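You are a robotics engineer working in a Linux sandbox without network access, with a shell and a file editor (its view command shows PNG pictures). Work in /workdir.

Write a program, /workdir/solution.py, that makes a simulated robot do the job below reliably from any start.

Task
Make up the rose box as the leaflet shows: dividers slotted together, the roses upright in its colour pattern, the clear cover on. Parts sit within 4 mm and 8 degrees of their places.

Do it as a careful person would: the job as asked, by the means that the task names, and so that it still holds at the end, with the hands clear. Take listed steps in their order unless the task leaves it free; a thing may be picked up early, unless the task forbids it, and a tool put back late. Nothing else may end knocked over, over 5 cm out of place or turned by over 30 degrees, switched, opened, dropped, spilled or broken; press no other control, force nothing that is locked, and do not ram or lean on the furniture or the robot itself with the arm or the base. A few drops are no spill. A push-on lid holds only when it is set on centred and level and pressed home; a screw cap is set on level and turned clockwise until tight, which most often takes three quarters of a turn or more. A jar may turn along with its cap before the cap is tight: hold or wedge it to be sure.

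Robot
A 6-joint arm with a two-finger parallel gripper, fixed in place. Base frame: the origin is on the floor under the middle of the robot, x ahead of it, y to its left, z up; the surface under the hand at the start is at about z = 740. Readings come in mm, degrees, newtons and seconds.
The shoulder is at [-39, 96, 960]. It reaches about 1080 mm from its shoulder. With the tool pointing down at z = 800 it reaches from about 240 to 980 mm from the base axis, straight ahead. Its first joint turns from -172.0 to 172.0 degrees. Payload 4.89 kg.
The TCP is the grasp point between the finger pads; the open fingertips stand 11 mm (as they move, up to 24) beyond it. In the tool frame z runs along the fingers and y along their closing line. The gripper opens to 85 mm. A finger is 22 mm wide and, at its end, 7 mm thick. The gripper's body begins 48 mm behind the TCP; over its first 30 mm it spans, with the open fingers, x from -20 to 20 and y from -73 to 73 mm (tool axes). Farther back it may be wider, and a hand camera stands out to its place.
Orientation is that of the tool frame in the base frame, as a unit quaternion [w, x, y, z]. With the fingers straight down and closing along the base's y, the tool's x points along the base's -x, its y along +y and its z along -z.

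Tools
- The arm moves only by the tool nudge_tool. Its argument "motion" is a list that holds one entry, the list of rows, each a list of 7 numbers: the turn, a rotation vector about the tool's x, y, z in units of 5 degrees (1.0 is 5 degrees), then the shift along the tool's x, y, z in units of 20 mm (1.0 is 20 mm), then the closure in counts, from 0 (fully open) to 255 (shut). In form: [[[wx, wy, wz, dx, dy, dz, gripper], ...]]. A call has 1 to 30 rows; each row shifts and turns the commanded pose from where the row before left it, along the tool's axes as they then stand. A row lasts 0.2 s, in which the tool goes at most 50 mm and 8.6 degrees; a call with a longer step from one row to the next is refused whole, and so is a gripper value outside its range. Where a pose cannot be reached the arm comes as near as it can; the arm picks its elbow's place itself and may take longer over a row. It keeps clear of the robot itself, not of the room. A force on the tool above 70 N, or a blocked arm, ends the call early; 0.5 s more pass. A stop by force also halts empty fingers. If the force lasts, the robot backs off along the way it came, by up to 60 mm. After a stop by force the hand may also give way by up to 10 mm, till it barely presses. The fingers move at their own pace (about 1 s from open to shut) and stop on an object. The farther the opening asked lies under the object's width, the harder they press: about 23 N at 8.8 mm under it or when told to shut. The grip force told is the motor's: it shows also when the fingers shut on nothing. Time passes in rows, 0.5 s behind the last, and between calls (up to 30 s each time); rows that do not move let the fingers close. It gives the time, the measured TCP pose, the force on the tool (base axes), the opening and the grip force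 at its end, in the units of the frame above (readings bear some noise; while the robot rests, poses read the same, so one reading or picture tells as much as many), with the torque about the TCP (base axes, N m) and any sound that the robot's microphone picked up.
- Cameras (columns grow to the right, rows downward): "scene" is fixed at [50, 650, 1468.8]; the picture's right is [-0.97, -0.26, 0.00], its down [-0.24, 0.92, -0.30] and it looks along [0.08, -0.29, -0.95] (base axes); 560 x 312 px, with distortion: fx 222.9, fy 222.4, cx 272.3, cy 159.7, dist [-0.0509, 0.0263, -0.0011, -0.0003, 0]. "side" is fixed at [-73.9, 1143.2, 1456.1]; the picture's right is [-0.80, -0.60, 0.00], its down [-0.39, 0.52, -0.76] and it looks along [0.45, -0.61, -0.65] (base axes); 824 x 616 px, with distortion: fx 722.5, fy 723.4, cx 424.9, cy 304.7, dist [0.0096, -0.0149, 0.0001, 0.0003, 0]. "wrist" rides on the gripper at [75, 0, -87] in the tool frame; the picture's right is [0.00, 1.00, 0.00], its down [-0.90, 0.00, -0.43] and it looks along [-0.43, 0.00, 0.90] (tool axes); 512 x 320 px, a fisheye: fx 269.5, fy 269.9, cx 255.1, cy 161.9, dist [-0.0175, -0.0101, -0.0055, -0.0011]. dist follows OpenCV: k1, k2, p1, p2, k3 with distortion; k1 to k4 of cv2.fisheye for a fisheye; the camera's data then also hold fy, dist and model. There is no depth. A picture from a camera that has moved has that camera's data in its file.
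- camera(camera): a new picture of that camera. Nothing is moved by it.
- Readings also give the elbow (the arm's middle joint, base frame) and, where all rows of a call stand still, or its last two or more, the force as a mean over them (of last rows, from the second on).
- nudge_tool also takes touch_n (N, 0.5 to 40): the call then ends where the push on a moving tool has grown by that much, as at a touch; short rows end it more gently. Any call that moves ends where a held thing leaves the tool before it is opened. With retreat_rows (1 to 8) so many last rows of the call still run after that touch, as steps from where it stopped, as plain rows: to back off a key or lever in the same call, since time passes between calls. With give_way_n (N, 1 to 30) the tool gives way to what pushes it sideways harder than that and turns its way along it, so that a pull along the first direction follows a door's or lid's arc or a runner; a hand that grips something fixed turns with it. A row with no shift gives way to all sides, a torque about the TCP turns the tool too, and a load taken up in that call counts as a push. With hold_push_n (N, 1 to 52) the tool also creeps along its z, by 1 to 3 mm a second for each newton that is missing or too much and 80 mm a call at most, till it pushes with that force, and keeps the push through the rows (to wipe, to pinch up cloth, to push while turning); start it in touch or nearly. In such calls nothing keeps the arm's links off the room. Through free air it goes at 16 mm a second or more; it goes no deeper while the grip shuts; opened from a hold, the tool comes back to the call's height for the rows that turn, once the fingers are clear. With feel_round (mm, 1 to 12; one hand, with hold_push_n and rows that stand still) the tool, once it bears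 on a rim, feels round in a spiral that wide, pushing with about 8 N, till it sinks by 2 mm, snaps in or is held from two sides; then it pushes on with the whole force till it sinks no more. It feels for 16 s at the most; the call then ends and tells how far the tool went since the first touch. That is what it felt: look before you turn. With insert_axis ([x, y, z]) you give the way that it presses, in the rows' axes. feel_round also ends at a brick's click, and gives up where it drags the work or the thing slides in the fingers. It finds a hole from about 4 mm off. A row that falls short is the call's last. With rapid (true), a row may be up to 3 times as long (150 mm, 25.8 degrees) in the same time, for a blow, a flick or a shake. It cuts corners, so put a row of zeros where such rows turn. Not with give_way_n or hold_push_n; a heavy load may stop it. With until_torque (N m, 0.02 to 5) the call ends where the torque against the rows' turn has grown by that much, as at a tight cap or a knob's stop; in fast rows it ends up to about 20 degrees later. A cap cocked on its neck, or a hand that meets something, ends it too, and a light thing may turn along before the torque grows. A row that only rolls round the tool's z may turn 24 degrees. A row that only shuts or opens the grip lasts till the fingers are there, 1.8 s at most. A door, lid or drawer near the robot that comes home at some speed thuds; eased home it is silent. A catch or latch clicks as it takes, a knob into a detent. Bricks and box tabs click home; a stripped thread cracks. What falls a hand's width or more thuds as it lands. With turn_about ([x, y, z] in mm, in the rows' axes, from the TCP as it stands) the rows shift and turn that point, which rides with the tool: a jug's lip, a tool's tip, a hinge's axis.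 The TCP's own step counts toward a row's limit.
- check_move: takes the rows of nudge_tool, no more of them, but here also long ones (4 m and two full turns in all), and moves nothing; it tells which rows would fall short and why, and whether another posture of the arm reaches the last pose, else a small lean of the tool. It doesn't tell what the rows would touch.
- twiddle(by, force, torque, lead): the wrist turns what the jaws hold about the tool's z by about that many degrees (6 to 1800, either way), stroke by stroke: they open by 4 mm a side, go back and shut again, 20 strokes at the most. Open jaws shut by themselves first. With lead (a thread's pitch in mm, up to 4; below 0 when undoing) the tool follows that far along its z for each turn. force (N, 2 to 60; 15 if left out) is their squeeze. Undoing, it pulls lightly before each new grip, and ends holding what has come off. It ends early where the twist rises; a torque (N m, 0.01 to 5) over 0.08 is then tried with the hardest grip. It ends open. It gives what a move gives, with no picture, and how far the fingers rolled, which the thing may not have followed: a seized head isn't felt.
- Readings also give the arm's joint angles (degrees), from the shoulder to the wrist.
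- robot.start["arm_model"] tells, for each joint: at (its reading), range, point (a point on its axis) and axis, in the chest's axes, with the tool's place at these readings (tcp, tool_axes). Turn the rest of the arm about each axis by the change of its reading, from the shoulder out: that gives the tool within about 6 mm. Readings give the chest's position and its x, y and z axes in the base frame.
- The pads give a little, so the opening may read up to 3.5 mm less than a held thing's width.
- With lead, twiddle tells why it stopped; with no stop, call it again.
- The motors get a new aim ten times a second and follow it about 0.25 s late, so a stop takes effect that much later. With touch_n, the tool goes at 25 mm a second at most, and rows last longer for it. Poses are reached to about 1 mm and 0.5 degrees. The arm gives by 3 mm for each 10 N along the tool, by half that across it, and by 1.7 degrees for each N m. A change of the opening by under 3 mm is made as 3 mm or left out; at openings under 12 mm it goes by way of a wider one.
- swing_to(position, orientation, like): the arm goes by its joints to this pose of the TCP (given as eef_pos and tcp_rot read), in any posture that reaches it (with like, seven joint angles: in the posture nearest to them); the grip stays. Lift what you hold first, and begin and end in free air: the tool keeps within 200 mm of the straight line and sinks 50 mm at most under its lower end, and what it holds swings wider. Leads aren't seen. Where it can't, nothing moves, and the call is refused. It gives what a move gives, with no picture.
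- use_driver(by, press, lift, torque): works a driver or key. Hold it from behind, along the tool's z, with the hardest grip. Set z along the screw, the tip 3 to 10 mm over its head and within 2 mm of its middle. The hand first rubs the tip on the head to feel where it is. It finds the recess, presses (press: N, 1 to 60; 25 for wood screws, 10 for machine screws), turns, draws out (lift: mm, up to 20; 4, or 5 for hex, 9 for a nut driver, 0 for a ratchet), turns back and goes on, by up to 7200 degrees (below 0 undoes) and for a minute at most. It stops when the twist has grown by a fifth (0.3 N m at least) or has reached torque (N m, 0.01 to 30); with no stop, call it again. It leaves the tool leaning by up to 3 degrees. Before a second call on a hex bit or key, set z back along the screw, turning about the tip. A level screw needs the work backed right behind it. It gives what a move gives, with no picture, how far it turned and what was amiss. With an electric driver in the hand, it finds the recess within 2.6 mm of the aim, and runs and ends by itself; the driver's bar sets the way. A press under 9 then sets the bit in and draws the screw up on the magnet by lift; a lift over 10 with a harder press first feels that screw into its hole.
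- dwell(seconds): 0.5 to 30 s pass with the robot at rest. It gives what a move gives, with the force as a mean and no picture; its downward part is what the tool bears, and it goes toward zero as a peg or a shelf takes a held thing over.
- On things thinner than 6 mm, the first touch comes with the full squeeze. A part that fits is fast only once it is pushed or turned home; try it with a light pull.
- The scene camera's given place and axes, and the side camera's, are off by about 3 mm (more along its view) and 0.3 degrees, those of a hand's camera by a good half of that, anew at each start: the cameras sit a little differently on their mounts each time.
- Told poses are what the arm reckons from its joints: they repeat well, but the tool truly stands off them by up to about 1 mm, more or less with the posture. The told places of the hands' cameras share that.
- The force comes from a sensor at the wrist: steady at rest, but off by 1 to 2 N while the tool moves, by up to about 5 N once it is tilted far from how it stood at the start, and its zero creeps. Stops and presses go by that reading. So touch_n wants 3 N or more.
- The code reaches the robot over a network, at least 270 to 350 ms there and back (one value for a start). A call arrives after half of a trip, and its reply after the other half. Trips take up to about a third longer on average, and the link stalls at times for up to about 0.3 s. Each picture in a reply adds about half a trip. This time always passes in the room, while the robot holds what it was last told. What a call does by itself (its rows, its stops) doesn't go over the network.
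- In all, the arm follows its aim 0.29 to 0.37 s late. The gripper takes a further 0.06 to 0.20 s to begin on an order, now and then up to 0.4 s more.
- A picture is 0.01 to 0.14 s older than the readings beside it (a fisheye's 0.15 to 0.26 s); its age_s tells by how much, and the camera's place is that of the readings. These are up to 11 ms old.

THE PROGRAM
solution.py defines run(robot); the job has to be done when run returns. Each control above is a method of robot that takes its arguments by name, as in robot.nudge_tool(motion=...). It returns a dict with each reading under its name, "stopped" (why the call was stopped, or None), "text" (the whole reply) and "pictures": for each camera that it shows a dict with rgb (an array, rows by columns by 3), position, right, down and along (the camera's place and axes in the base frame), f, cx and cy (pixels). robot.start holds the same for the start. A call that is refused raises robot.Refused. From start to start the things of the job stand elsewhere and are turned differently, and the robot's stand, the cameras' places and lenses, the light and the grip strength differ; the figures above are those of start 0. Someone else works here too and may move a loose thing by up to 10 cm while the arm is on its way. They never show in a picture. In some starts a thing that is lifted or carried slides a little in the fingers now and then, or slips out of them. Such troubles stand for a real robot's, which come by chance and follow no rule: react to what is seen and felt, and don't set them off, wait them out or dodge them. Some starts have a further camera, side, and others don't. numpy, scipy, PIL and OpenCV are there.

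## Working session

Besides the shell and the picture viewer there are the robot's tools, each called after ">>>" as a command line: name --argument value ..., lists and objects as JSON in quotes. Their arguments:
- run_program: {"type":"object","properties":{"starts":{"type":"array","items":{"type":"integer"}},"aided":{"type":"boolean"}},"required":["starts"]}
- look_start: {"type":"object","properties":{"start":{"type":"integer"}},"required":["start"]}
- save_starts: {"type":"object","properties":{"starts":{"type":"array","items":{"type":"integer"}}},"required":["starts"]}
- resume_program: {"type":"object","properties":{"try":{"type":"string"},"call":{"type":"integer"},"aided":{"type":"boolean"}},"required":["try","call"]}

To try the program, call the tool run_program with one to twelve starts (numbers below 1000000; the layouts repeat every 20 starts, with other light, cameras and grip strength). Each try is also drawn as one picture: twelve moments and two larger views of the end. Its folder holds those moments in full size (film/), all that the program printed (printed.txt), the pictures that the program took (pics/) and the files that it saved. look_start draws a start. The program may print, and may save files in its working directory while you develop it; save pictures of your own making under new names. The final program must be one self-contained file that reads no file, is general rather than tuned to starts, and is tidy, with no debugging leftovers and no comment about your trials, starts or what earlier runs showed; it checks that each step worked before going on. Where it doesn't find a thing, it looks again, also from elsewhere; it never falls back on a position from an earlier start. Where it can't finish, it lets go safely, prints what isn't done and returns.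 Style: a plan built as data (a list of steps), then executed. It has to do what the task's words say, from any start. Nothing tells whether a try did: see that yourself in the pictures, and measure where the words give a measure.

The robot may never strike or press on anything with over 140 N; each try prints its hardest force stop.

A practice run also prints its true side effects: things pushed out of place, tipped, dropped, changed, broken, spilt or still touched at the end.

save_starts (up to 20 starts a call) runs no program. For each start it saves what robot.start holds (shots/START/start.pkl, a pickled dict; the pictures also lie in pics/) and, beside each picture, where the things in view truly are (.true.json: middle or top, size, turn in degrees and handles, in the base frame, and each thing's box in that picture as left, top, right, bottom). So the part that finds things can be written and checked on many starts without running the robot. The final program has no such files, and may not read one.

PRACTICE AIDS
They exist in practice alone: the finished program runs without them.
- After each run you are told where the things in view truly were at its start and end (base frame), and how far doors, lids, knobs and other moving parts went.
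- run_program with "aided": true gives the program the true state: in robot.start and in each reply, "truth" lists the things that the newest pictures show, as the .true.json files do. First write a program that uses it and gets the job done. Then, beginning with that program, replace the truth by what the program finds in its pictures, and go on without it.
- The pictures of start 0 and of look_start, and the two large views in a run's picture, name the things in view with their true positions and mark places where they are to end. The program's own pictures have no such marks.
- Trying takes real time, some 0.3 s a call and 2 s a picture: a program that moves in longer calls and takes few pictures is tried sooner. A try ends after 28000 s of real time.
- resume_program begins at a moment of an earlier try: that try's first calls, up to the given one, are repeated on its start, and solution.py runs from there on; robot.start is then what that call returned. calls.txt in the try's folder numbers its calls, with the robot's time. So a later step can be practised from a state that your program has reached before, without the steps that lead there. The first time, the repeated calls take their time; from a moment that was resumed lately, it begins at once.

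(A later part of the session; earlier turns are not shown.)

```bash
cd /workdir && wc -l src/*.py plates.py && cat src/1_core.py
```

```text
  554 src/1_core.py
  346 src/2_see.py
  693 src/3_job.py
   20 src/4_exp.py
   37 src/8_inject.py
   37 src/9_dev.py
   63 plates.py
 1750 total
"""Make up the rose gift box: slot the dividers in, set the roses, put the cover on.

Lengths are in mm, angles in degrees, forces in N, all in the base frame.
"""
from collections import Counter, namedtuple
from functools import cache, cached_property

import cv2
import numpy as np
from scipy.ndimage import gaussian_filter1d
from scipy.optimize import least_squares
from scipy.spatial.transform import Rotation

# Heights of the work place.
TABLE = 740.0
MAT = TABLE + 9
FLOOR = MAT + 5                 # the inside of the box, and the ledge that bears the cover
RIM = MAT + 43
TRAVEL = 900.0                  # the TCP clears everything here, also with a part in the hand
COVER_TRAVEL = 925.0            # the held cover clears the roses
SURVEY = 960.0

# Sizes of the parts.
PITCH = 58.0                    # of the cells
RIM_HALF = (117.0, 88.0)        # middle lines of the box's walls
WALL = 2.0
LONG, SHORT = 231.0, 173.0
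DIVIDER_HEIGHT, DIVIDER_THICKNESS = 34.0, 3.0
SLOT_DEPTH = {LONG: 28.0, SHORT: 17.0}      # of the guides in the box, and of the notches
HEAD_HEIGHT, HEAD_RADIUS = 40.0, 21.5
CUP_HEIGHT, CUP_RADII, LYING_TILT = 25.0, (15.5, 18.5), 81.0
COVER_HALF, COVER_HEIGHT = (123.5, 94.2), 66.0
RIBBON, KNOT, BOW, BOW_HEIGHT = 12.0, 18.0, 74.0, 18.0

# The hand.
WIDEST = 85.0
NEAREST, SPARE = 235.0, 4.0     # the least distance from the first joint, the least reach to spare
CAMERA = np.array([75.0, 0.0, -87.0])
UP = np.array([0.0, 0.0, 1.0])


class Setback(Exception):
    """An attempt failed in a way that a new attempt may mend."""


# ---------------------------------------------------------------- geometry

def wrap(angle, period=360.0):
    return (angle + period / 2) % period - period / 2


def direction(angle):
    return np.array([np.cos(np.radians(angle)), np.sin(np.radians(angle)), 0.0])


def bearing(vector):
    return float(np.degrees(np.arctan2(vector[1], vector[0])))


def turn(axis, angle):
    return Rotation.from_rotvec(np.radians(angle) * np.asarray(axis, float)).as_matrix()


def attitude(heading, lean=0.0):
    """Tool axes with the camera looking along `heading` and the fingers leaning that way."""
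    return turn(UP, heading) @ turn([0, 1, 0], -lean) @ np.diag([-1.0, 1.0, -1.0])


def apart(a, b):
    return float(np.hypot(a[0] - b[0], a[1] - b[1]))


class Place(namedtuple("Place", "x y yaw")):
    """Where a thing stands on the table."""

    def at(self, along=0.0, across=0.0, z=0.0):
        return (np.array([self.x, self.y, z]) + along * direction(self.yaw)
                + across * direction(self.yaw + 90))

    def shifted(self, along=0.0, across=0.0, by=0.0):
        return Place(*self.at(along, across)[:2], self.yaw + by)

    def facing(self, heading):
        """The same place of a thing with two like ends, with its yaw nearest to `heading`."""
        return Place(self.x, self.y, heading + wrap(self.yaw - heading, 180))

    def local(self, points):
        offset = np.asarray(points, float)[..., :2] - [self.x, self.y]
        return offset @ np.array([direction(self.yaw)[:2], direction(self.yaw + 90)[:2]]).T

    def pose(self, z=0.0):
        return Pose(self.at(z=z), turn(UP, self.yaw))


class Pose(namedtuple("Pose", "position axes")):
    """A pose of the tool or of a part."""

    def at(self, points):
        return self.position + np.asarray(points, float) @ self.axes.T

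    def moved(self, shift):
        return Pose(self.position + shift, self.axes)

    def at_height(self, z):
        return Pose(np.array([*self.position[:2], z]), self.axes)

    def turned(self, axis, angle, about):
        rotation = turn(axis, angle)
        return Pose(about + rotation @ (self.position - about), rotation @ self.axes)

    def towards(self, other, part):
        rotation = Rotation.from_matrix(self.axes.T @ other.axes).as_rotvec()
        return Pose(self.position + part * (other.position - self.position),
                    self.axes @ Rotation.from_rotvec(part * rotation).as_matrix())

    def varied(self, values):
        """The pose shifted along and turned about its own axes, by three values each."""
        return Pose(self.at(values[:3]), self.axes @ Rotation.from_rotvec(np.radians(values[3:])).as_matrix())

    def along_with(self, start, goal):
        """Where this pose gets when another, to which it is fixed, goes from `start` to `goal`."""
        rotation = goal.axes @ start.axes.T
        return Pose(goal.position + rotation @ (self.position - start.position), rotation @ self.axes)

    @property
    def heading(self):
        return bearing(self.axes[:, 1]) - 90

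    @property
    def place(self):
        return Place(*self.position[:2], bearing(self.axes[:, 0]))

    @property
    def level(self):
        return self.place.pose(self.position[2])


def camera_pose(point, heading, lean=0.0):
    """The pose with the camera straight above `point` and the TCP at its height."""
    axes = attitude(heading, lean)
    return Pose(point - (axes @ CAMERA) * [1, 1, 0], axes)


def tip_length(opening):
    """How far the fingertips stand beyond the TCP."""
    return np.sqrt(57.5 ** 2 - (opening / 2 - 5.7) ** 2) - 33.0


def hand_blocks(opening):
    """The hand as blocks in the tool frame, each given by its x, y and z ranges."""
    tip, half = tip_length(opening), opening / 2
    blocks = [((-20, 20), (-73, 73), (-95, -48)), ((-58, 40), (-40, 40), (-200, -80)),
              ((62, 88), (-14, 14), (-110, -81)), ((88, 99), (-14, 14), (-115, -95))]
    for side in (-1, 1):
        blocks += [((-11, 11), (side * half, side * (half + 8)), (tip - 38, tip)),
                   ((-14, 14), (side * half, side * (half + 17)), (tip - 46, tip - 32)),
                   ((-20, 20), (side * (half + 2), side * (half + 33)), (-60, tip - 42))]
    return blocks


def block_points(block, spacing):
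    ranges = [np.linspace(a, b, int(np.ceil(abs(b - a) / spacing)) + 1) for a, b in block]
    return np.stack(np.meshgrid(*ranges), -1).reshape(-1, 3)


class Obstacle(namedtuple("Obstacle", "place half radius top")):
    """An upright prism: a rectangle of the given half sizes, grown by `radius`."""

    def distance(self, points):
        outside = np.maximum(np.abs(self.place.local(points)) - self.half, 0)
        return np.maximum(np.linalg.norm(outside, axis=-1) - self.radius, points[..., 2] - self.top)


@cache
def hand_points(*openings):
    return np.concatenate([block_points(block, 8) for opening in openings for block in hand_blocks(opening)])


def clearances(pose, openings, obstacles):
    """The least distance from the hand, at any of the openings, to each obstacle."""
    points = pose.position + hand_points(*openings) @ pose.axes.T
    points = points[points[:, 2] < MAT + COVER_HEIGHT + 30]
    return np.array([obstacle.distance(points).min(initial=99.0) for obstacle in obstacles])


# ---------------------------------------------------------------- the arm

class Arm:
    """Moves the tool along straight lines and keeps track of the commanded pose."""

    def __init__(self, robot, still_holds):
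        self.robot, self.still_holds = robot, still_holds
        self.reading = robot.start
        self.aim = self.pose
        self.opening = WIDEST
        model = robot.start["arm_model"]
        points, axes = np.array(model["point"]), np.array(model["axis"])
        lateral = axes[1]
        self.base = np.array(robot.start["chest position"]) + points[0]
        self.stretch = sum(np.linalg.norm(np.cross(points[b] - points[a], lateral))
                           for a, b in ((1, 3), (3, 4)))
        self.side_offset = (points[6] - points[0]) @ lateral
        self.wrist_length = abs((points[6] - points[4]) @ axes[5])
        self.hand_length = (np.array(model["tcp"]) - points[5]) @ axes[6]

    @property
    def pose(self):
        w, x, y, z = self.reading["tcp_rot"]
        return Pose(np.array(self.reading["eef_pos"], float), Rotation.from_quat([x, y, z, w]).as_matrix())

    @property
    def force(self):
        return np.array(self.reading["contact_force"], float)

    @property
    def width(self):
        return self.reading["gripper_width"]

    def outward(self, point):
        return bearing(np.asarray(point)[:2] - self.base[:2])

    def posture(self, pose):
        """The reach that is to spare at a pose, and the angle of the last joint there."""
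        along = pose.axes[:, 2]
        wrist = pose.position - self.hand_length * along - self.base
        radius = max(np.hypot(*wrist[:2]), self.side_offset)
        lateral = direction(bearing(wrist) - np.degrees(np.arcsin(self.side_offset / radius)) + 90)
        link = np.cross(along, lateral)
        link /= np.linalg.norm(link)
        spare = self.stretch - np.linalg.norm(np.cross(wrist - self.wrist_length * link, lateral))
        return spare, np.degrees(np.arctan2(link @ pose.axes[:, 1], -link @ pose.axes[:, 0]))

    def reaches(self, *poses):
        for pose in poses:
            spare, roll = self.posture(pose)
            if spare < SPARE or abs(roll) > 155 or apart(pose.position, self.base) < NEAREST:
                return False
        return True

    def easier(self, point, yaw):
        """Of the two headings along a line, the one that points away from the robot."""
        outward = self.outward(point)
        return outward + wrap(yaw - outward, 180)

    def within_reach(self, pose):
        """The pose, drawn in or pushed out just so far that the arm can take it."""
        outward = direction(self.outward(pose.position))
        pose = pose.moved(outward * max(0.0, NEAREST - apart(pose.position, self.base)))
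        while self.posture(pose)[0] < SPARE:
            pose = pose.moved(-2 * outward)
        return pose

    def _send(self, rows, **limits):
        motion = [[*map(float, step), round(255 * (1 - opening / WIDEST))] for *step, opening in rows]
        try:
            self.reading = self.robot.nudge_tool(motion=[motion], **limits)
        except self.robot.Refused as refusal:
            raise Setback(str(refusal)) from refusal
        if self.reading["stopped"]:
            self.aim = self.pose
        return self.reading["stopped"]

    def _path(self, start, goal, stride):
        """Poses on the straight way to the goal, turning the way that the last joint allows."""
        spin = wrap(goal.heading - start.heading)
        if abs(self.posture(start)[1] - spin - self.posture(goal)[1]) > 180:
            spin -= 360 * np.sign(spin)
        tilt = Rotation.from_matrix(start.axes.T @ turn(UP, -spin) @ goal.axes).as_rotvec()
        shift = goal.position - start.position
        angle = abs(spin) + np.degrees(np.linalg.norm(tilt))
        count = int(np.ceil(max(np.linalg.norm(shift) / stride, angle / 8, 1)))
        between = [Pose(start.position + shift * part,
                        turn(UP, spin * part) @ start.axes @ Rotation.from_rotvec(tilt * part).as_matrix())
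                   for part in np.arange(1, count) / count]
        return [*map(self.within_reach, between), goal]

    def _follow(self, poses, touch):
        """Run through the poses, and tell whether a touch ended that."""
        alarms = 0
        while poses:
            batch = poses[:30]
            rows = [[*np.degrees(Rotation.from_matrix(a.axes.T @ b.axes).as_rotvec()) / 5,
                     *a.axes.T @ (b.position - a.position) / 20, self.opening] for a, b in zip([self.aim, *batch], batch)]
            stopped = self._send(rows, **({"touch_n": touch} if touch else {}))
            if not stopped:
                self.aim, poses = batch[-1], poses[30:]
            elif touch and "as much as was asked" in stopped:
                return True
            elif "left the tool" in stopped and alarms < 3 and self.still_holds():
                alarms += 1
                poses = poses[np.argmin([np.linalg.norm(pose.at(100 * np.eye(3)) - self.aim.at(100 * np.eye(3)))
                                         for pose in batch]):]
            else:
                raise Setback(stopped.split(";")[0])
        return False

    def move(self, goal, stride=36.0, touch=None, via=()):
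        """Go to a pose in straight lines. With `touch`, stop at that force and tell whether it was met."""
        for corners in (via, ()):
            poses = []
            for start, end in zip([self.aim, *corners], [*corners, goal]):
                poses += poses[-1:] + self._path(start, end, stride)
            if self._follow(poses, touch):
                return True
            miss = np.linalg.norm(self.pose.position - goal.position)
            if miss < 3 and np.linalg.norm(self.force) < 3.5:
                self.aim = self.aim.towards(self.pose, 0.45)
            if miss < 3 or touch:
                return False
            self.aim = self.pose
            if miss > 30:
                break
        raise Setback("the arm doesn't get to its pose")

    def rise(self, z, stride=36.0):
        if self.aim.position[2] < z - 1:
            self.move(self.within_reach(self.aim.at_height(z)), stride)

    def travel(self, goal, z=TRAVEL, stride=36.0):
        """Go to a pose by way of a height at which nothing is in the way."""
        self.move(goal, stride, via=[self.within_reach(pose.at_height(z))
                                     for pose in (self.aim, goal) if pose.position[2] < z - 1])

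    def set_opening(self, opening):
        self.opening = float(opening)
        self._send([[0, 0, 0, 0, 0, 0, self.opening]])

    def shut(self, opening):
        """Shut the fingers, and wait until they have come to rest."""
        self.set_opening(opening)
        for _ in range(4):
            if not self._send([[0, 0, 0, 0, 0, 0, self.opening]] * 6):
                return


# ---------------------------------------------------------------- pictures

class View:
    """A picture with its camera. `mount` corrects the camera's shift and turn in its own axes."""

    def __init__(self, picture, mount=np.zeros(6), pose=None, opening=WIDEST, tint=1.0):
        self.pose, self.opening = pose, opening
        self.rgb = np.float32(np.asarray(picture["rgb"]) / tint)
        u, _, vt = np.linalg.svd(np.array([picture[k] for k in ("right", "down", "along")], float))
        self.told = np.array(picture["position"], float), u @ vt
        self.focal = np.array([picture["f"], picture.get("fy", picture["f"])])
        self.centre = np.array([picture["cx"], picture["cy"]])
        self.fisheye = picture.get("model") == "fisheye"
        self.dist = np.array(picture.get("dist", np.zeros(5)), float)
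        self.remount(mount)

    def remount(self, mount):
        position, axes = self.told
        self.position = position + mount[:3] @ axes
        self.axes = Rotation.from_rotvec(np.radians(mount[3:])).as_matrix() @ axes

    def project(self, points):
        """Pixels of points; those behind or far beside the camera come to lie off the picture."""
        q = (np.asarray(points, float) - self.position) @ self.axes.T
        radius = np.hypot(q[..., 0], q[..., 1]) + 1e-9
        angle = np.arctan2(radius, q[..., 2])
        seen = angle < 1.12
        angle, k = np.minimum(angle, 1.12), self.dist
        if self.fisheye:
            bent = angle * np.polyval([*k[::-1], 1], angle ** 2)
            flat = q[..., :2] * (bent / radius)[..., None]
        else:
            x, y = np.moveaxis(q[..., :2] * (np.tan(angle) / radius)[..., None], -1, 0)
            r2 = x * x + y * y
            gain = np.polyval([k[4], k[1], k[0], 1], r2)
            flat = np.stack([x * gain + 2 * k[2] * x * y + k[3] * (r2 + 2 * x * x),
                             y * gain + k[2] * (r2 + 2 * y * y) + 2 * k[3] * x * y], -1)
        return np.where(seen[..., None], flat * self.focal + self.centre, -1000.0)

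    def sights(self, pixels):
        """Unit rays of a fisheye's pixels, in the camera's axes."""
        flat = (np.asarray(pixels, float) - self.centre) / self.focal
        bent = np.linalg.norm(flat, axis=-1) + 1e-9
        angle = bent
        for _ in range(8):
            angle = bent / np.polyval([*self.dist[::-1], 1], angle ** 2)
        return np.concatenate([flat * (np.sin(angle) / bent)[..., None], np.cos(angle)[..., None]], -1)

    def on_level(self, pixels, z):
        rays = self.sights(pixels) @ self.axes
        return self.position + rays * ((z - self.position[2]) / rays[..., 2])[..., None]

    def sample(self, image, points):
        return sample(image, self.project(points))

    def outline(self, pose, *blocks):
        """1 where the picture would show the blocks, given in the frame of a pose."""
        mask = np.zeros(self.rgb.shape[:2], np.float32)
        for block in blocks:
            pixels = self.project(pose.at(block_points(block, 20)))
            pixels = pixels[pixels[:, 0] > -999]
            if len(pixels):
                cv2.fillConvexPoly(mask, cv2.convexHull(np.int32(np.round(pixels))), 1)
        return mask

    @cached_property
    def clear(self):
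        """1 where the picture shows the room, 0 where the hand may hide it."""
        blocks = hand_blocks(self.opening)[4:] if self.pose else ()
        return 1 - cv2.dilate(self.outline(self.pose, *blocks), np.ones((7, 7)))


def sample(image, pixels):
    """The image's values at any array of pixels; zero off the picture."""
    pixels = np.asarray(pixels, np.float32)
    flat = pixels.reshape(-1, 2)
    rows = np.pad(flat, ((0, -len(flat) % 512), (0, 0))).reshape(-1, 512, 2)
    values = cv2.remap(np.asarray(image, np.float32), rows[..., 0], rows[..., 1], cv2.INTER_LINEAR)
    return values.reshape(-1, *image.shape[2:])[:len(flat)].reshape(pixels.shape[:-1] + image.shape[2:])


def blurred(image, sigma):
    return cv2.GaussianBlur(np.asarray(image, np.float32), (0, 0), sigma)


class Grid:
    """A level square of sample points, for views from above."""

    def __init__(self, centre, half, cell):
        self.cell = cell
        steps = np.arange(-half, half + cell / 2, cell)
        self.xy = np.stack(np.meshgrid(centre[0] + steps, centre[1] + steps), -1)

    def at(self, z):
        return np.dstack([self.xy, np.full(self.xy.shape[:2], z)])

    def stencil(self, half, yaw):
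        """Coordinates along and across `yaw` on a small square of cells."""
        steps = np.arange(-int(half / self.cell), int(half / self.cell) + 1) * self.cell
        return np.moveaxis(Place(0, 0, yaw).local(np.stack(np.meshgrid(steps, steps), -1)), -1, 0)

    def best_match(self, image, half, shape, yaws):
        """The place where the mean of an image under `shape(along, across)` is greatest."""
        best = (-np.inf, None)
        for yaw in yaws:
            kernel = shape(*self.stencil(half, yaw)).astype(np.float32)
            score = cv2.filter2D(image, -1, kernel / kernel[kernel > 0].sum(), borderType=cv2.BORDER_CONSTANT)
            best = max(best, (float(score.max()), Place(*self.xy.reshape(-1, 2)[score.argmax()], yaw)),
                       key=lambda match: match[0])
        return best


Band = namedtuple("Band", "start end normal", defaults=[UP])


def trace_band(view, image, band, width, leeway):
    """Pixels on the middle line of a bright band that runs about where `band` says."""
    length = np.linalg.norm(band.end - band.start)
    along = (band.end - band.start) / length
    points = np.linspace(band.start, band.end, max(2, int(length / 4)))
    pixels = view.project(points)
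    tangents, sides = (view.project(points + step) - pixels for step in (along, np.cross(band.normal, along)))
    found = []
    for pixel, tangent, side in zip(pixels, tangents, sides):
        if not 0 < np.linalg.norm(tangent) < 20:
            continue
        tangent = tangent / np.linalg.norm(tangent)
        normal = np.array([-tangent[1], tangent[0]])
        scale = min(abs(side @ normal), 20)
        half, reach = max(width * scale / 2, 1.1), max(leeway * max(scale, 1.0), 1.5)
        offsets = np.arange(-(reach + half + 2), reach + half + 2, 0.25)
        patch = pixel + offsets[None, :, None] * normal + np.arange(-2, 3)[:, None, None] * tangent
        inside = ((patch > 0) & (patch < np.array(image.shape[::-1]) - 1)).all((0, 2))
        profile = sample(image, patch).mean(0)
        slope = gaussian_filter1d(profile, 2.4, order=1) * 4 * (gaussian_filter1d(inside * 1.0, 2.4) > 0.99)
        middles = np.arange(-reach, reach, 0.05)
        rising, falling = np.interp(middles - half, offsets, slope), -np.interp(middles + half, offsets, slope)
        strength = np.sqrt(np.maximum(rising, 0) * np.maximum(falling, 0))
        best = strength.argmax()
        if 0 < best < len(middles) - 1 and strength[best] > 0.03 * (np.interp(middles[best], offsets, profile) + 20):
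            found.append(pixel + middles[best] * normal)
    return np.reshape(found, (-1, 2))


def fit_bands(views, images, lines, guess, width, leeways, spread, before=None):
    """Fit the parameters of `lines(parameters)` to the bands that the views show.

    `spread` tells how far each parameter may stray from the guess, and `before` is called
    with the parameters ahead of each use of the views. Gives the parameters and the number
    of points that bear out each line.
    """
    guess = parameters = np.array(guess, float)

    def misses(values):
        if before:
            before(values)
        segments, errors = lines(values), []
        for view, index, sights in traces:
            normal = np.cross(segments[index].start - view.position, segments[index].end - view.position)
            errors.append(view.focal[0] * sights @ view.axes @ normal / np.linalg.norm(normal))
        return errors

    for leeway in leeways:
        traces = [(view, index, view.sights(trace_band(view, image, segment, width, leeway)))
                  for view, image in zip(views, images) for index, segment in enumerate(lines(parameters))]
        for scale in (leeway, 0.4):
            parameters = least_squares(lambda values: np.concatenate([*misses(values), 0.4 * (values - guess) / spread]),
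                                       parameters, loss="cauchy", f_scale=scale).x
        errors = misses(parameters)
    support = np.zeros(len(lines(parameters)), int)
    for (_, index, _), error in zip(traces, errors):
        support[index] += np.sum(np.abs(error) < max(1.0, width / 5))
    return parameters, support


def patches(block, spacing):
    """The middles of small patches on the faces of a block, and their areas as vectors along the normals."""
    sizes = np.array([high - low for low, high in block], float)
    counts = np.maximum(np.round(sizes / spacing), 1).astype(int)
    middles = [low + (np.arange(count) + 0.5) * size / count for (low, _), size, count in zip(block, sizes, counts)]
    found = []
    for axis in range(3):
        area = np.prod(np.delete(sizes / counts, axis)) * np.eye(3)[axis]
        ranges = [np.unique(block[axis]) if index == axis else middles[index] for index in range(3)]
        points = np.stack(np.meshgrid(*ranges), -1).reshape(-1, 3)
        if area.any():
            found.append(np.stack([points, np.tile(area / len(ranges[axis]), (len(points), 1))], 1))
    return np.concatenate(found)


def agreement(views, votes, shape, positions, axes):
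    """For each pose of a shape, the votes that its outline collects in the views, and the pixels that it covers."""
    points, areas = (np.einsum("nij,pj->npi", axes, shape[:, index]) for index in range(2))
    points, collected, covered = points + positions[:, None], 0.0, 0.0
    for view, vote in zip(views, votes):
        rays = points - view.position
        pixels = view.focal[0] ** 2 * np.abs(np.sum(rays * areas, -1)) / np.linalg.norm(rays, axis=-1) ** 3
        found = view.sample(vote, points)
        collected, covered = collected + np.sum(pixels * found, 1), covered + np.sum(pixels * np.abs(found), 1)
    return collected, covered


def match_shape(views, votes, shape, guess, spread, rounds=14):
    """The pose near a guess at which a shape collects the most votes, with those votes and their share.

    The votes are pictures with 1 where the shape may be, -1 where it is not and 0 where nothing is known.
    """
    generator = np.random.default_rng(0)
    mean, covariance = np.zeros(6), np.diag(np.square(spread, dtype=float))
    for _ in range(rounds):
        tries = generator.multivariate_normal(mean, covariance, 400)
        collected, _ = agreement(views, votes, shape, guess.at(tries[:, :3]),
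                                 guess.axes @ Rotation.from_rotvec(np.radians(tries[:, 3:])).as_matrix())
        best = tries[np.argsort(-collected)[:30]]
        covariance = 0.25 * covariance + 0.75 * (best - mean).T @ (best - mean) / len(best)
        mean = best.mean(0)
    pose = guess.varied(mean)
    collected, covered = agreement(views, votes, shape, pose.position[None], pose.axes[None])
    return pose, collected[0], collected[0] / (covered[0] + 1)
```

```bash
cd /workdir && cat src/2_see.py
```

```text
# ---------------------------------------------------------------- colours

def channels(view, sigma=0.8):
    return np.moveaxis(blurred(view.rgb, sigma) + 4, -1, 0)


def is_blue(view):
    r, g, b = channels(view)
    return (b > 1.4 * r) & (b > 1.1 * g) & (b > 30)


def is_mat(view):
    r, g, b = channels(view, 1.2)
    return (g > 1.22 * r) & (g > 1.04 * b) & (b > 0.6 * g)


def is_cream(view):
    r, g, b = channels(view)
    mat = is_mat(view)
    return (r > 1.05 * b) & (r > g) & (r < 1.3 * g) & (b > 0.62 * g) & (g > 1.45 * np.median(g[mat] if mat.any() else g))


def is_grey(view):
    r, g, b = channels(view, 1.2)
    return (np.abs(r / g - 0.97) < 0.11) & (np.abs(b / g - 1.02) < 0.09) & (g > 35)


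def is_cup(view):
    r, g, b = channels(view)
    return (g > 1.4 * r) & (g > 2 * b)


def is_petal(view, colour):
    """White petals, or else red and pink ones alike."""
    r, g, b = channels(view)
    if colour == "white":
        return (r > 1.07 * b + 2) & (r > 0.98 * g) & (r < 1.3 * g + 3) & (b > 0.58 * g) & (g > 25)
    return (r > 1.5 * g) & (r > 1.15 * b) & (b > 0.9 * g - 3) & (r > 18)


def is_ground(view):
    return is_mat(view) | is_grey(view) | is_blue(view)


def is_yellow(view):
    r, g, b = channels(view)
    return (g > 1.75 * b) & (r > g) & (r < 1.75 * g) & (g > 35)


def measure_tint(views):
    """The colour cast of the hand's camera, from the grey table top."""
    grey = np.median(np.concatenate([view.rgb[is_grey(view)] for view in views]), 0)
    return grey / grey.mean()


def yellowness(view):
    r, g, b = np.moveaxis(view.rgb, -1, 0)
    return np.maximum(np.minimum(r, 1.25 * g) - b - 10, 0)


# ---------------------------------------------------------------- the box

def rim_lines(box):
    a, b = RIM_HALF
    return ([Band(box.at(6 - a, s * b, RIM), box.at(a - 6, s * b, RIM)) for s in (-1, 1)]
            + [Band(box.at(s * a, 6 - b, RIM), box.at(s * a, b - 6, RIM)) for s in (-1, 1)])


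def spot_box(views, centre):
    """Roughly where blue patches of the box's size lie within green, the likeliest first."""
    grid, found = Grid(centre, 1100, 6), []
    for view in views:
        points = grid.at((MAT + RIM) / 2)
        blue = cv2.morphologyEx(np.uint8(view.sample(is_blue(view), points) > 0.5), cv2.MORPH_OPEN, np.ones((3, 3)))
        green = view.sample(is_mat(view), points)
        count, labels, stats, _ = cv2.connectedComponentsWithStats(blue)
        for label in range(1, count):
            share = stats[label, cv2.CC_STAT_AREA] * grid.cell ** 2 / (4 * RIM_HALF[0] * RIM_HALF[1])
            if 0.2 < share < 2.5:
                patch = np.uint8(labels == label)
                ring = cv2.dilate(patch, np.ones((13, 13))) > patch
                found.append((green[ring].mean() * min(share, 1), grid.xy[patch > 0].mean(0)))
    return [point for score, point in sorted(found, key=lambda entry: -entry[0]) if score > 0.04]


def search_box(view, centre):
    """The box's place from its bright rim, anywhere near a point."""
    grid = Grid(centre, 300, 2.0)
    light = view.rgb.mean(2)
    ridge = cv2.morphologyEx(blurred(light, 0.6), cv2.MORPH_TOPHAT, np.ones((5, 5))) / (light + 20)
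    ridge = np.minimum(ridge, 0.15) * is_blue(view)
    ridge = blurred(view.sample(ridge, grid.at(RIM)), 1.2)

    def outline(along, across):
        return np.abs(np.maximum(np.abs(along) - RIM_HALF[0], np.abs(across) - RIM_HALF[1])) < 1.5

    return grid.best_match(ridge, 150, outline, np.arange(0, 180, 2.0))[1]


def fit_box(view, guess, walls=3):
    """The box's place near a guess, or None where the view doesn't show so many walls there."""
    values, support = fit_bands([view], [view.rgb.mean(2)], lambda v: rim_lines(Place(*v)), guess, WALL,
                                (5, 2, 1.2), [20, 20, 10])
    if min(support[:2].max(), support[2:].max()) >= 4 * walls and np.sum(support >= 8) >= walls:
        return Place(*values)
    return None


def fit_mount(views, guess):
    """The box's place together with the error of the hand's camera on its mount, or None."""
    def remount(values):
        for view in views:
            view.remount(values[3:])

    values, support = fit_bands(views, [view.rgb.mean(2) for view in views], lambda v: rim_lines(Place(*v[:3])),
                                [*guess, *np.zeros(6)], WALL, (6, 2.5, 1.2), [30, 30, 10, 2, 2, 2, 0.1, 0.1, 0.1], remount)
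    return (Place(*values[:3]), values[3:]) if np.sort(support)[1] >= 12 * len(views) else None


# ---------------------------------------------------------------- the dividers

Blob = namedtuple("Blob", "place length width")


def spot_dividers(view):
    """Long, cream patches on the mat: single upright dividers, or several that hide each other."""
    grid, found = Grid(view.position, 400, 1.0), []
    points = grid.at(MAT + DIVIDER_HEIGHT)
    along, across = grid.stencil(6, view.pose.heading)
    cream = np.uint8(view.sample(is_cream(view) * view.clear, points) > 0.5)
    cream = cv2.morphologyEx(cream, cv2.MORPH_CLOSE, np.uint8((np.abs(across) < 0.75) & (np.abs(along) < 6.1)))
    green = view.sample(is_mat(view), points)
    count, labels, stats, _ = cv2.connectedComponentsWithStats(cream)
    for label in np.flatnonzero(stats[1:, cv2.CC_STAT_AREA] > 200) + 1:
        patch = np.uint8(labels == label)
        (x, y), sizes, yaw = cv2.minAreaRect(np.float32(grid.xy[patch > 0]))
        ring = cv2.dilate(patch, np.ones((61, 61))) > patch
        if 90 < max(sizes) < LONG + 40 and min(sizes) < 160 and green[ring].mean() > 0.08:
            found.append(Blob(Place(x, y, yaw if sizes[0] > sizes[1] else yaw + 90), max(sizes), min(sizes)))
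    return found


def fit_top_edge(view, guess, top, reach, leeway):
    """The line of a divider's top edge over the stretch `reach`; its place along it is kept."""
    def lines(values):
        place = guess.shifted(0, *values)
        return [Band(place.at(reach[0], 0, top), place.at(reach[1], 0, top))]

    values, support = fit_bands([view], [view.rgb[..., 0]], lines, [0, 0], DIVIDER_THICKNESS, (leeway, 1.5), [20, 10])
    return guess.shifted(0, *values) if support[0] >= 0.5 * (reach[1] - reach[0]) / 4 else None


def edge_profile(view, place, top, steps):
    """The brightness along a divider's top edge, as a share of the usual."""
    points = place.at(0, 0, top) + steps[:, None, None] * direction(place.yaw) \
        + np.array([-0.5, 0, 0.5])[:, None] * direction(place.yaw + 90)
    seen = view.sample(np.ones(view.rgb.shape[:2]), points).min(1) > 0.99
    profile = view.sample(view.rgb[..., 0], points).mean(1)
    return profile / max(np.percentile(profile, 80), 1), seen


def fit_near_end(view, place, length, top, leeway):
    """The divider's place from the end that points against its yaw, or None."""
    steps = np.arange(-leeway - 4, leeway + 12, 0.1) - length / 2
    profile, seen = edge_profile(view, place, top, steps)
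    slope = gaussian_filter1d(profile, 5, order=1) * 10 * (gaussian_filter1d(seen * 1.0, 5) > 0.99)
    strong = np.flatnonzero(slope > max(0.7 * slope.max(), 0.08))
    if not len(strong):
        return None
    last = strong[strong > strong[-1] - 15]
    return place.shifted(steps[last[slope[last].argmax()]] + length / 2)


# ---------------------------------------------------------------- the roses

Rose = namedtuple("Rose", "colour head axis")


def across_sight(view, point):
    """Two unit vectors that span the plane across the line of sight to a point."""
    sight = (point - view.position) / np.linalg.norm(point - view.position)
    first = np.cross(sight, view.axes[1])
    return np.array([first, np.cross(sight, first)]) / np.linalg.norm(first)


def fit_head(view, colour, point):
    """The middle of the head seen about `point`, at the height of that point, or None."""
    petals, height = blurred(is_petal(view, colour), 0.7), point[2]
    angles, radii = np.radians(np.arange(0, 360, 6)), np.arange(0, 34, 0.25)
    spokes = np.stack([np.cos(angles), np.sin(angles)], -1)
    for _ in range(4):
        plane = across_sight(view, point)
        points = point + radii[None, :, None] * (spokes @ plane)[:, None]
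        inside = gaussian_filter1d(view.sample(petals, points), 4, axis=1) > 0.5
        ends = np.cumsum(np.where(inside, 1.0, -2.0), 1).argmax(1)
        seen = view.sample(view.clear, points)[np.arange(len(ends)), np.minimum(ends + 6, len(radii) - 1)] > 0.9
        edge = (spokes * radii[ends, None])[seen & (ends > 8) & (ends < len(radii) - 6)]
        if len(edge) < 30:
            return None
        fit = least_squares(lambda v: np.linalg.norm(edge - v[:2], axis=1) - v[2], [0, 0, HEAD_RADIUS],
                            loss="cauchy", f_scale=1.5)
        sight = point + fit.x[:2] @ plane - view.position
        point = view.position + sight * (height - view.position[2]) / sight[2]
    return point if np.sum(np.abs(fit.fun) < 3) >= 36 and 14 < fit.x[2] < 29 else None


def heart(view, image, point):
    """The mean of an image over the middle of a head at `point`."""
    disc = np.array([radius * direction(angle)[:2] for radius in (4, 9, 13) for angle in range(0, 360, 15)])
    return view.sample(image, point + disc @ across_sight(view, point)).mean(0)


def upright_rose(view, head):
    red, green, blue = heart(view, view.rgb, head)
    paleness = (green + blue) / red
    return Rose("red" if paleness < 0.22 else "pink" if paleness < 1.2 else "white", head, UP)


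def fit_in_cell(view, middle):
    """The rose that stands in the cell about `middle`, or None."""
    grid = Grid(middle, 34, 0.5)
    disc = np.float32(np.hypot(*grid.stencil(HEAD_RADIUS, 0)) < HEAD_RADIUS)
    for colour in ("white", "red"):
        petals = view.sample(is_petal(view, colour), grid.at(middle[2] + 3))
        share = cv2.filter2D(petals, -1, disc / disc.sum(), borderType=cv2.BORDER_CONSTANT)
        if share.max() > 0.94:
            return upright_rose(view, np.array([*grid.xy[share > share.max() - 0.004].mean(0), middle[2]]))
    return None


def spot_roses(view):
    """The roses that a view shows steeply from above, taken to stand upright on the mat."""
    grid, found = Grid(view.position, 260, 2.0), []
    points = grid.at(MAT + HEAD_HEIGHT)
    steep = np.linalg.norm(grid.xy - view.position[:2], axis=-1) < view.position[2] - MAT - HEAD_HEIGHT
    radius = np.hypot(*grid.stencil(34, 0))

    def mean(image, inner, outer):
        kernel = np.float32((radius >= inner) & (radius <= outer))
        return cv2.filter2D(view.sample(image, points), -1, kernel / kernel.sum())

    framed = mean(is_ground(view) | is_cup(view), 24, 33) > 0.25 * mean(view.clear, 24, 33)
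    for colour in ("white", "red"):
        petals = is_petal(view, colour) * view.clear
        merit = mean(petals, 0, 21) - mean(petals, 25, 31)
        peaks = (merit == cv2.dilate(merit, np.uint8(radius < 25))) & (merit > 0.25) & (mean(petals, 0, 9) > 0.85)
        for peak in zip(*np.nonzero(peaks & steep & framed)):
            head = fit_head(view, colour, points[peak])
            if head is not None and all(apart(head, other.head) > 15 for other in found):
                found.append(upright_rose(view, head))
    return found


def cross_sights(views, points):
    """The point nearest to the lines of sight to the given points, and how far it misses them."""
    sights = [(point - view.position) / np.linalg.norm(point - view.position) for view, point in zip(views, points)]
    normals = [np.eye(3) - np.outer(sight, sight) for sight in sights]
    point = np.linalg.solve(sum(normals), sum(normal @ view.position for normal, view in zip(normals, views)))
    return point, max(np.linalg.norm(normal @ (point - view.position)) for normal, view in zip(normals, views))


def fit_axis(views, head):
    """The way from a rose's foot to its head, from where its green cup shows."""
    steps = np.arange(-50, 51.0)
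    flat = np.stack(np.meshgrid(steps, steps), -1)
    beside_head = np.linalg.norm(flat, axis=-1) > HEAD_RADIUS + 1
    ring = np.array([direction(angle) for angle in range(0, 360, 30)])
    cup = np.concatenate([ring * radius + (z - HEAD_HEIGHT) * UP for radius, z in zip(CUP_RADII, (0, CUP_HEIGHT))])
    planes = [across_sight(view, head) for view in views]
    votes = [view.sample((1.0 * is_cup(view) - is_ground(view)) * view.clear, head + flat @ plane) * beside_head
             for view, plane in zip(views, planes)]

    def merit(rotation):
        total = 0.0
        for view, plane, vote in zip(views, planes, votes):
            sight, points = head - view.position, head + cup @ rotation.T - view.position
            outline = (points * (sight @ sight / (points @ sight))[:, None]) @ plane.T
            mask = np.zeros(vote.shape, np.uint8)
            cv2.fillConvexPoly(mask, cv2.convexHull(np.int32(np.round(outline + 50))), 1)
            total += vote[mask > 0].sum()
        return total

    lying = head[2] < MAT + HEAD_RADIUS + 4
    tilts = [LYING_TILT] if lying else range(18, 100, 9)
    tilted = max((turn(direction(azimuth), tilt) for tilt in tilts for azimuth in range(0, 360, 5)), key=merit)
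    return tilted @ UP if lying or merit(tilted) > max(merit(np.eye(3)), 0) + 150 else UP


# ---------------------------------------------------------------- the cover

BOW_BLOCK = ((-BOW / 2, BOW / 2), (-KNOT / 2, KNOT / 2), (0, BOW_HEIGHT))


@cache
def ribbon_shape():
    """The bow and the ribbon on the cover's top, from the middle of that."""
    (a, b), strip = COVER_HALF, (-RIBBON / 2, RIBBON / 2)
    blocks = [BOW_BLOCK]
    for s in (-1, 1):
        blocks += [(sorted((s * BOW / 2, s * a)), strip, (0, 0)), (strip, sorted((s * KNOT / 2, s * b)), (0, 0))]
    return np.concatenate([patches(block, 6) for block in blocks])


def ribbon_bands(cover):
    """The ribbon's four arms on the top, then its four ends on the walls."""
    x, y, z = cover.axes.T
    arms = [(s * x, BOW / 2, COVER_HALF[0]) for s in (-1, 1)] + [(s * y, KNOT / 2, COVER_HALF[1]) for s in (-1, 1)]
    return ([Band(cover.position + way * (inner + 10), cover.position + way * (outer - 6), z) for way, inner, outer in arms]
            + [Band(cover.position + way * outer - 8 * z, cover.position + way * outer - (COVER_HEIGHT - 8) * z, way)
               for way, _, outer in arms])


def search_cover(views, centre, half):
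    """The cover's place from the cross of its ribbon, or None."""
    grid = Grid(centre, half, 3.0)
    points = grid.at(MAT + COVER_HEIGHT)
    yellow = np.max([view.sample(is_yellow(view) * view.clear, points) for view in views], 0)

    def cross(along, across):
        off_arms = [np.abs(side) + 99 * (np.abs(length) > limit)
                    for length, side, limit in ((along, across, COVER_HALF[0]), (across, along, COVER_HALF[1]))]
        off = np.minimum(*off_arms)
        bow = (np.abs(along) < BOW / 2) & (np.abs(across) < KNOT / 2 + 2)
        return np.where(bow | (off < RIBBON / 2), 1.0, -0.5 * ((off > 20) & (off < 30)))

    score, place = grid.best_match(yellow, 130, cross, np.arange(0, 180, 3.0))
    return place if score > 0.3 else None


def match_cover(views, guess):
    """Roughly the pose of the cover's top about a guess, however it is tilted, or None."""
    votes = [blurred((2.0 * is_yellow(view) - 1) * view.clear, 1.5) for view in views]
    pose, _, share = match_shape(views, votes, ribbon_shape(), guess, [12, 12, 20, 10, 10, 6])
    note("   cover match", share)
    return pose if share > 0.3 else None


def fit_cover(views, guess):
    """The pose of the middle of the cover's top, within some mm of a guess, or None."""
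    images = [np.where(view.clear > view.outline(guess, BOW_BLOCK), yellowness(view), np.nan) for view in views]
    values, support = fit_bands(views, images, lambda v: ribbon_bands(guess.varied(v)), np.zeros(6), RIBBON,
                                (6, 3, 2), [4, 4, 4, 2, 2, 2])
    note("   cover fit", values, support)
    return guess.varied(values) if min(support[:2].sum(), support[2:4].sum()) >= 6 else None
```

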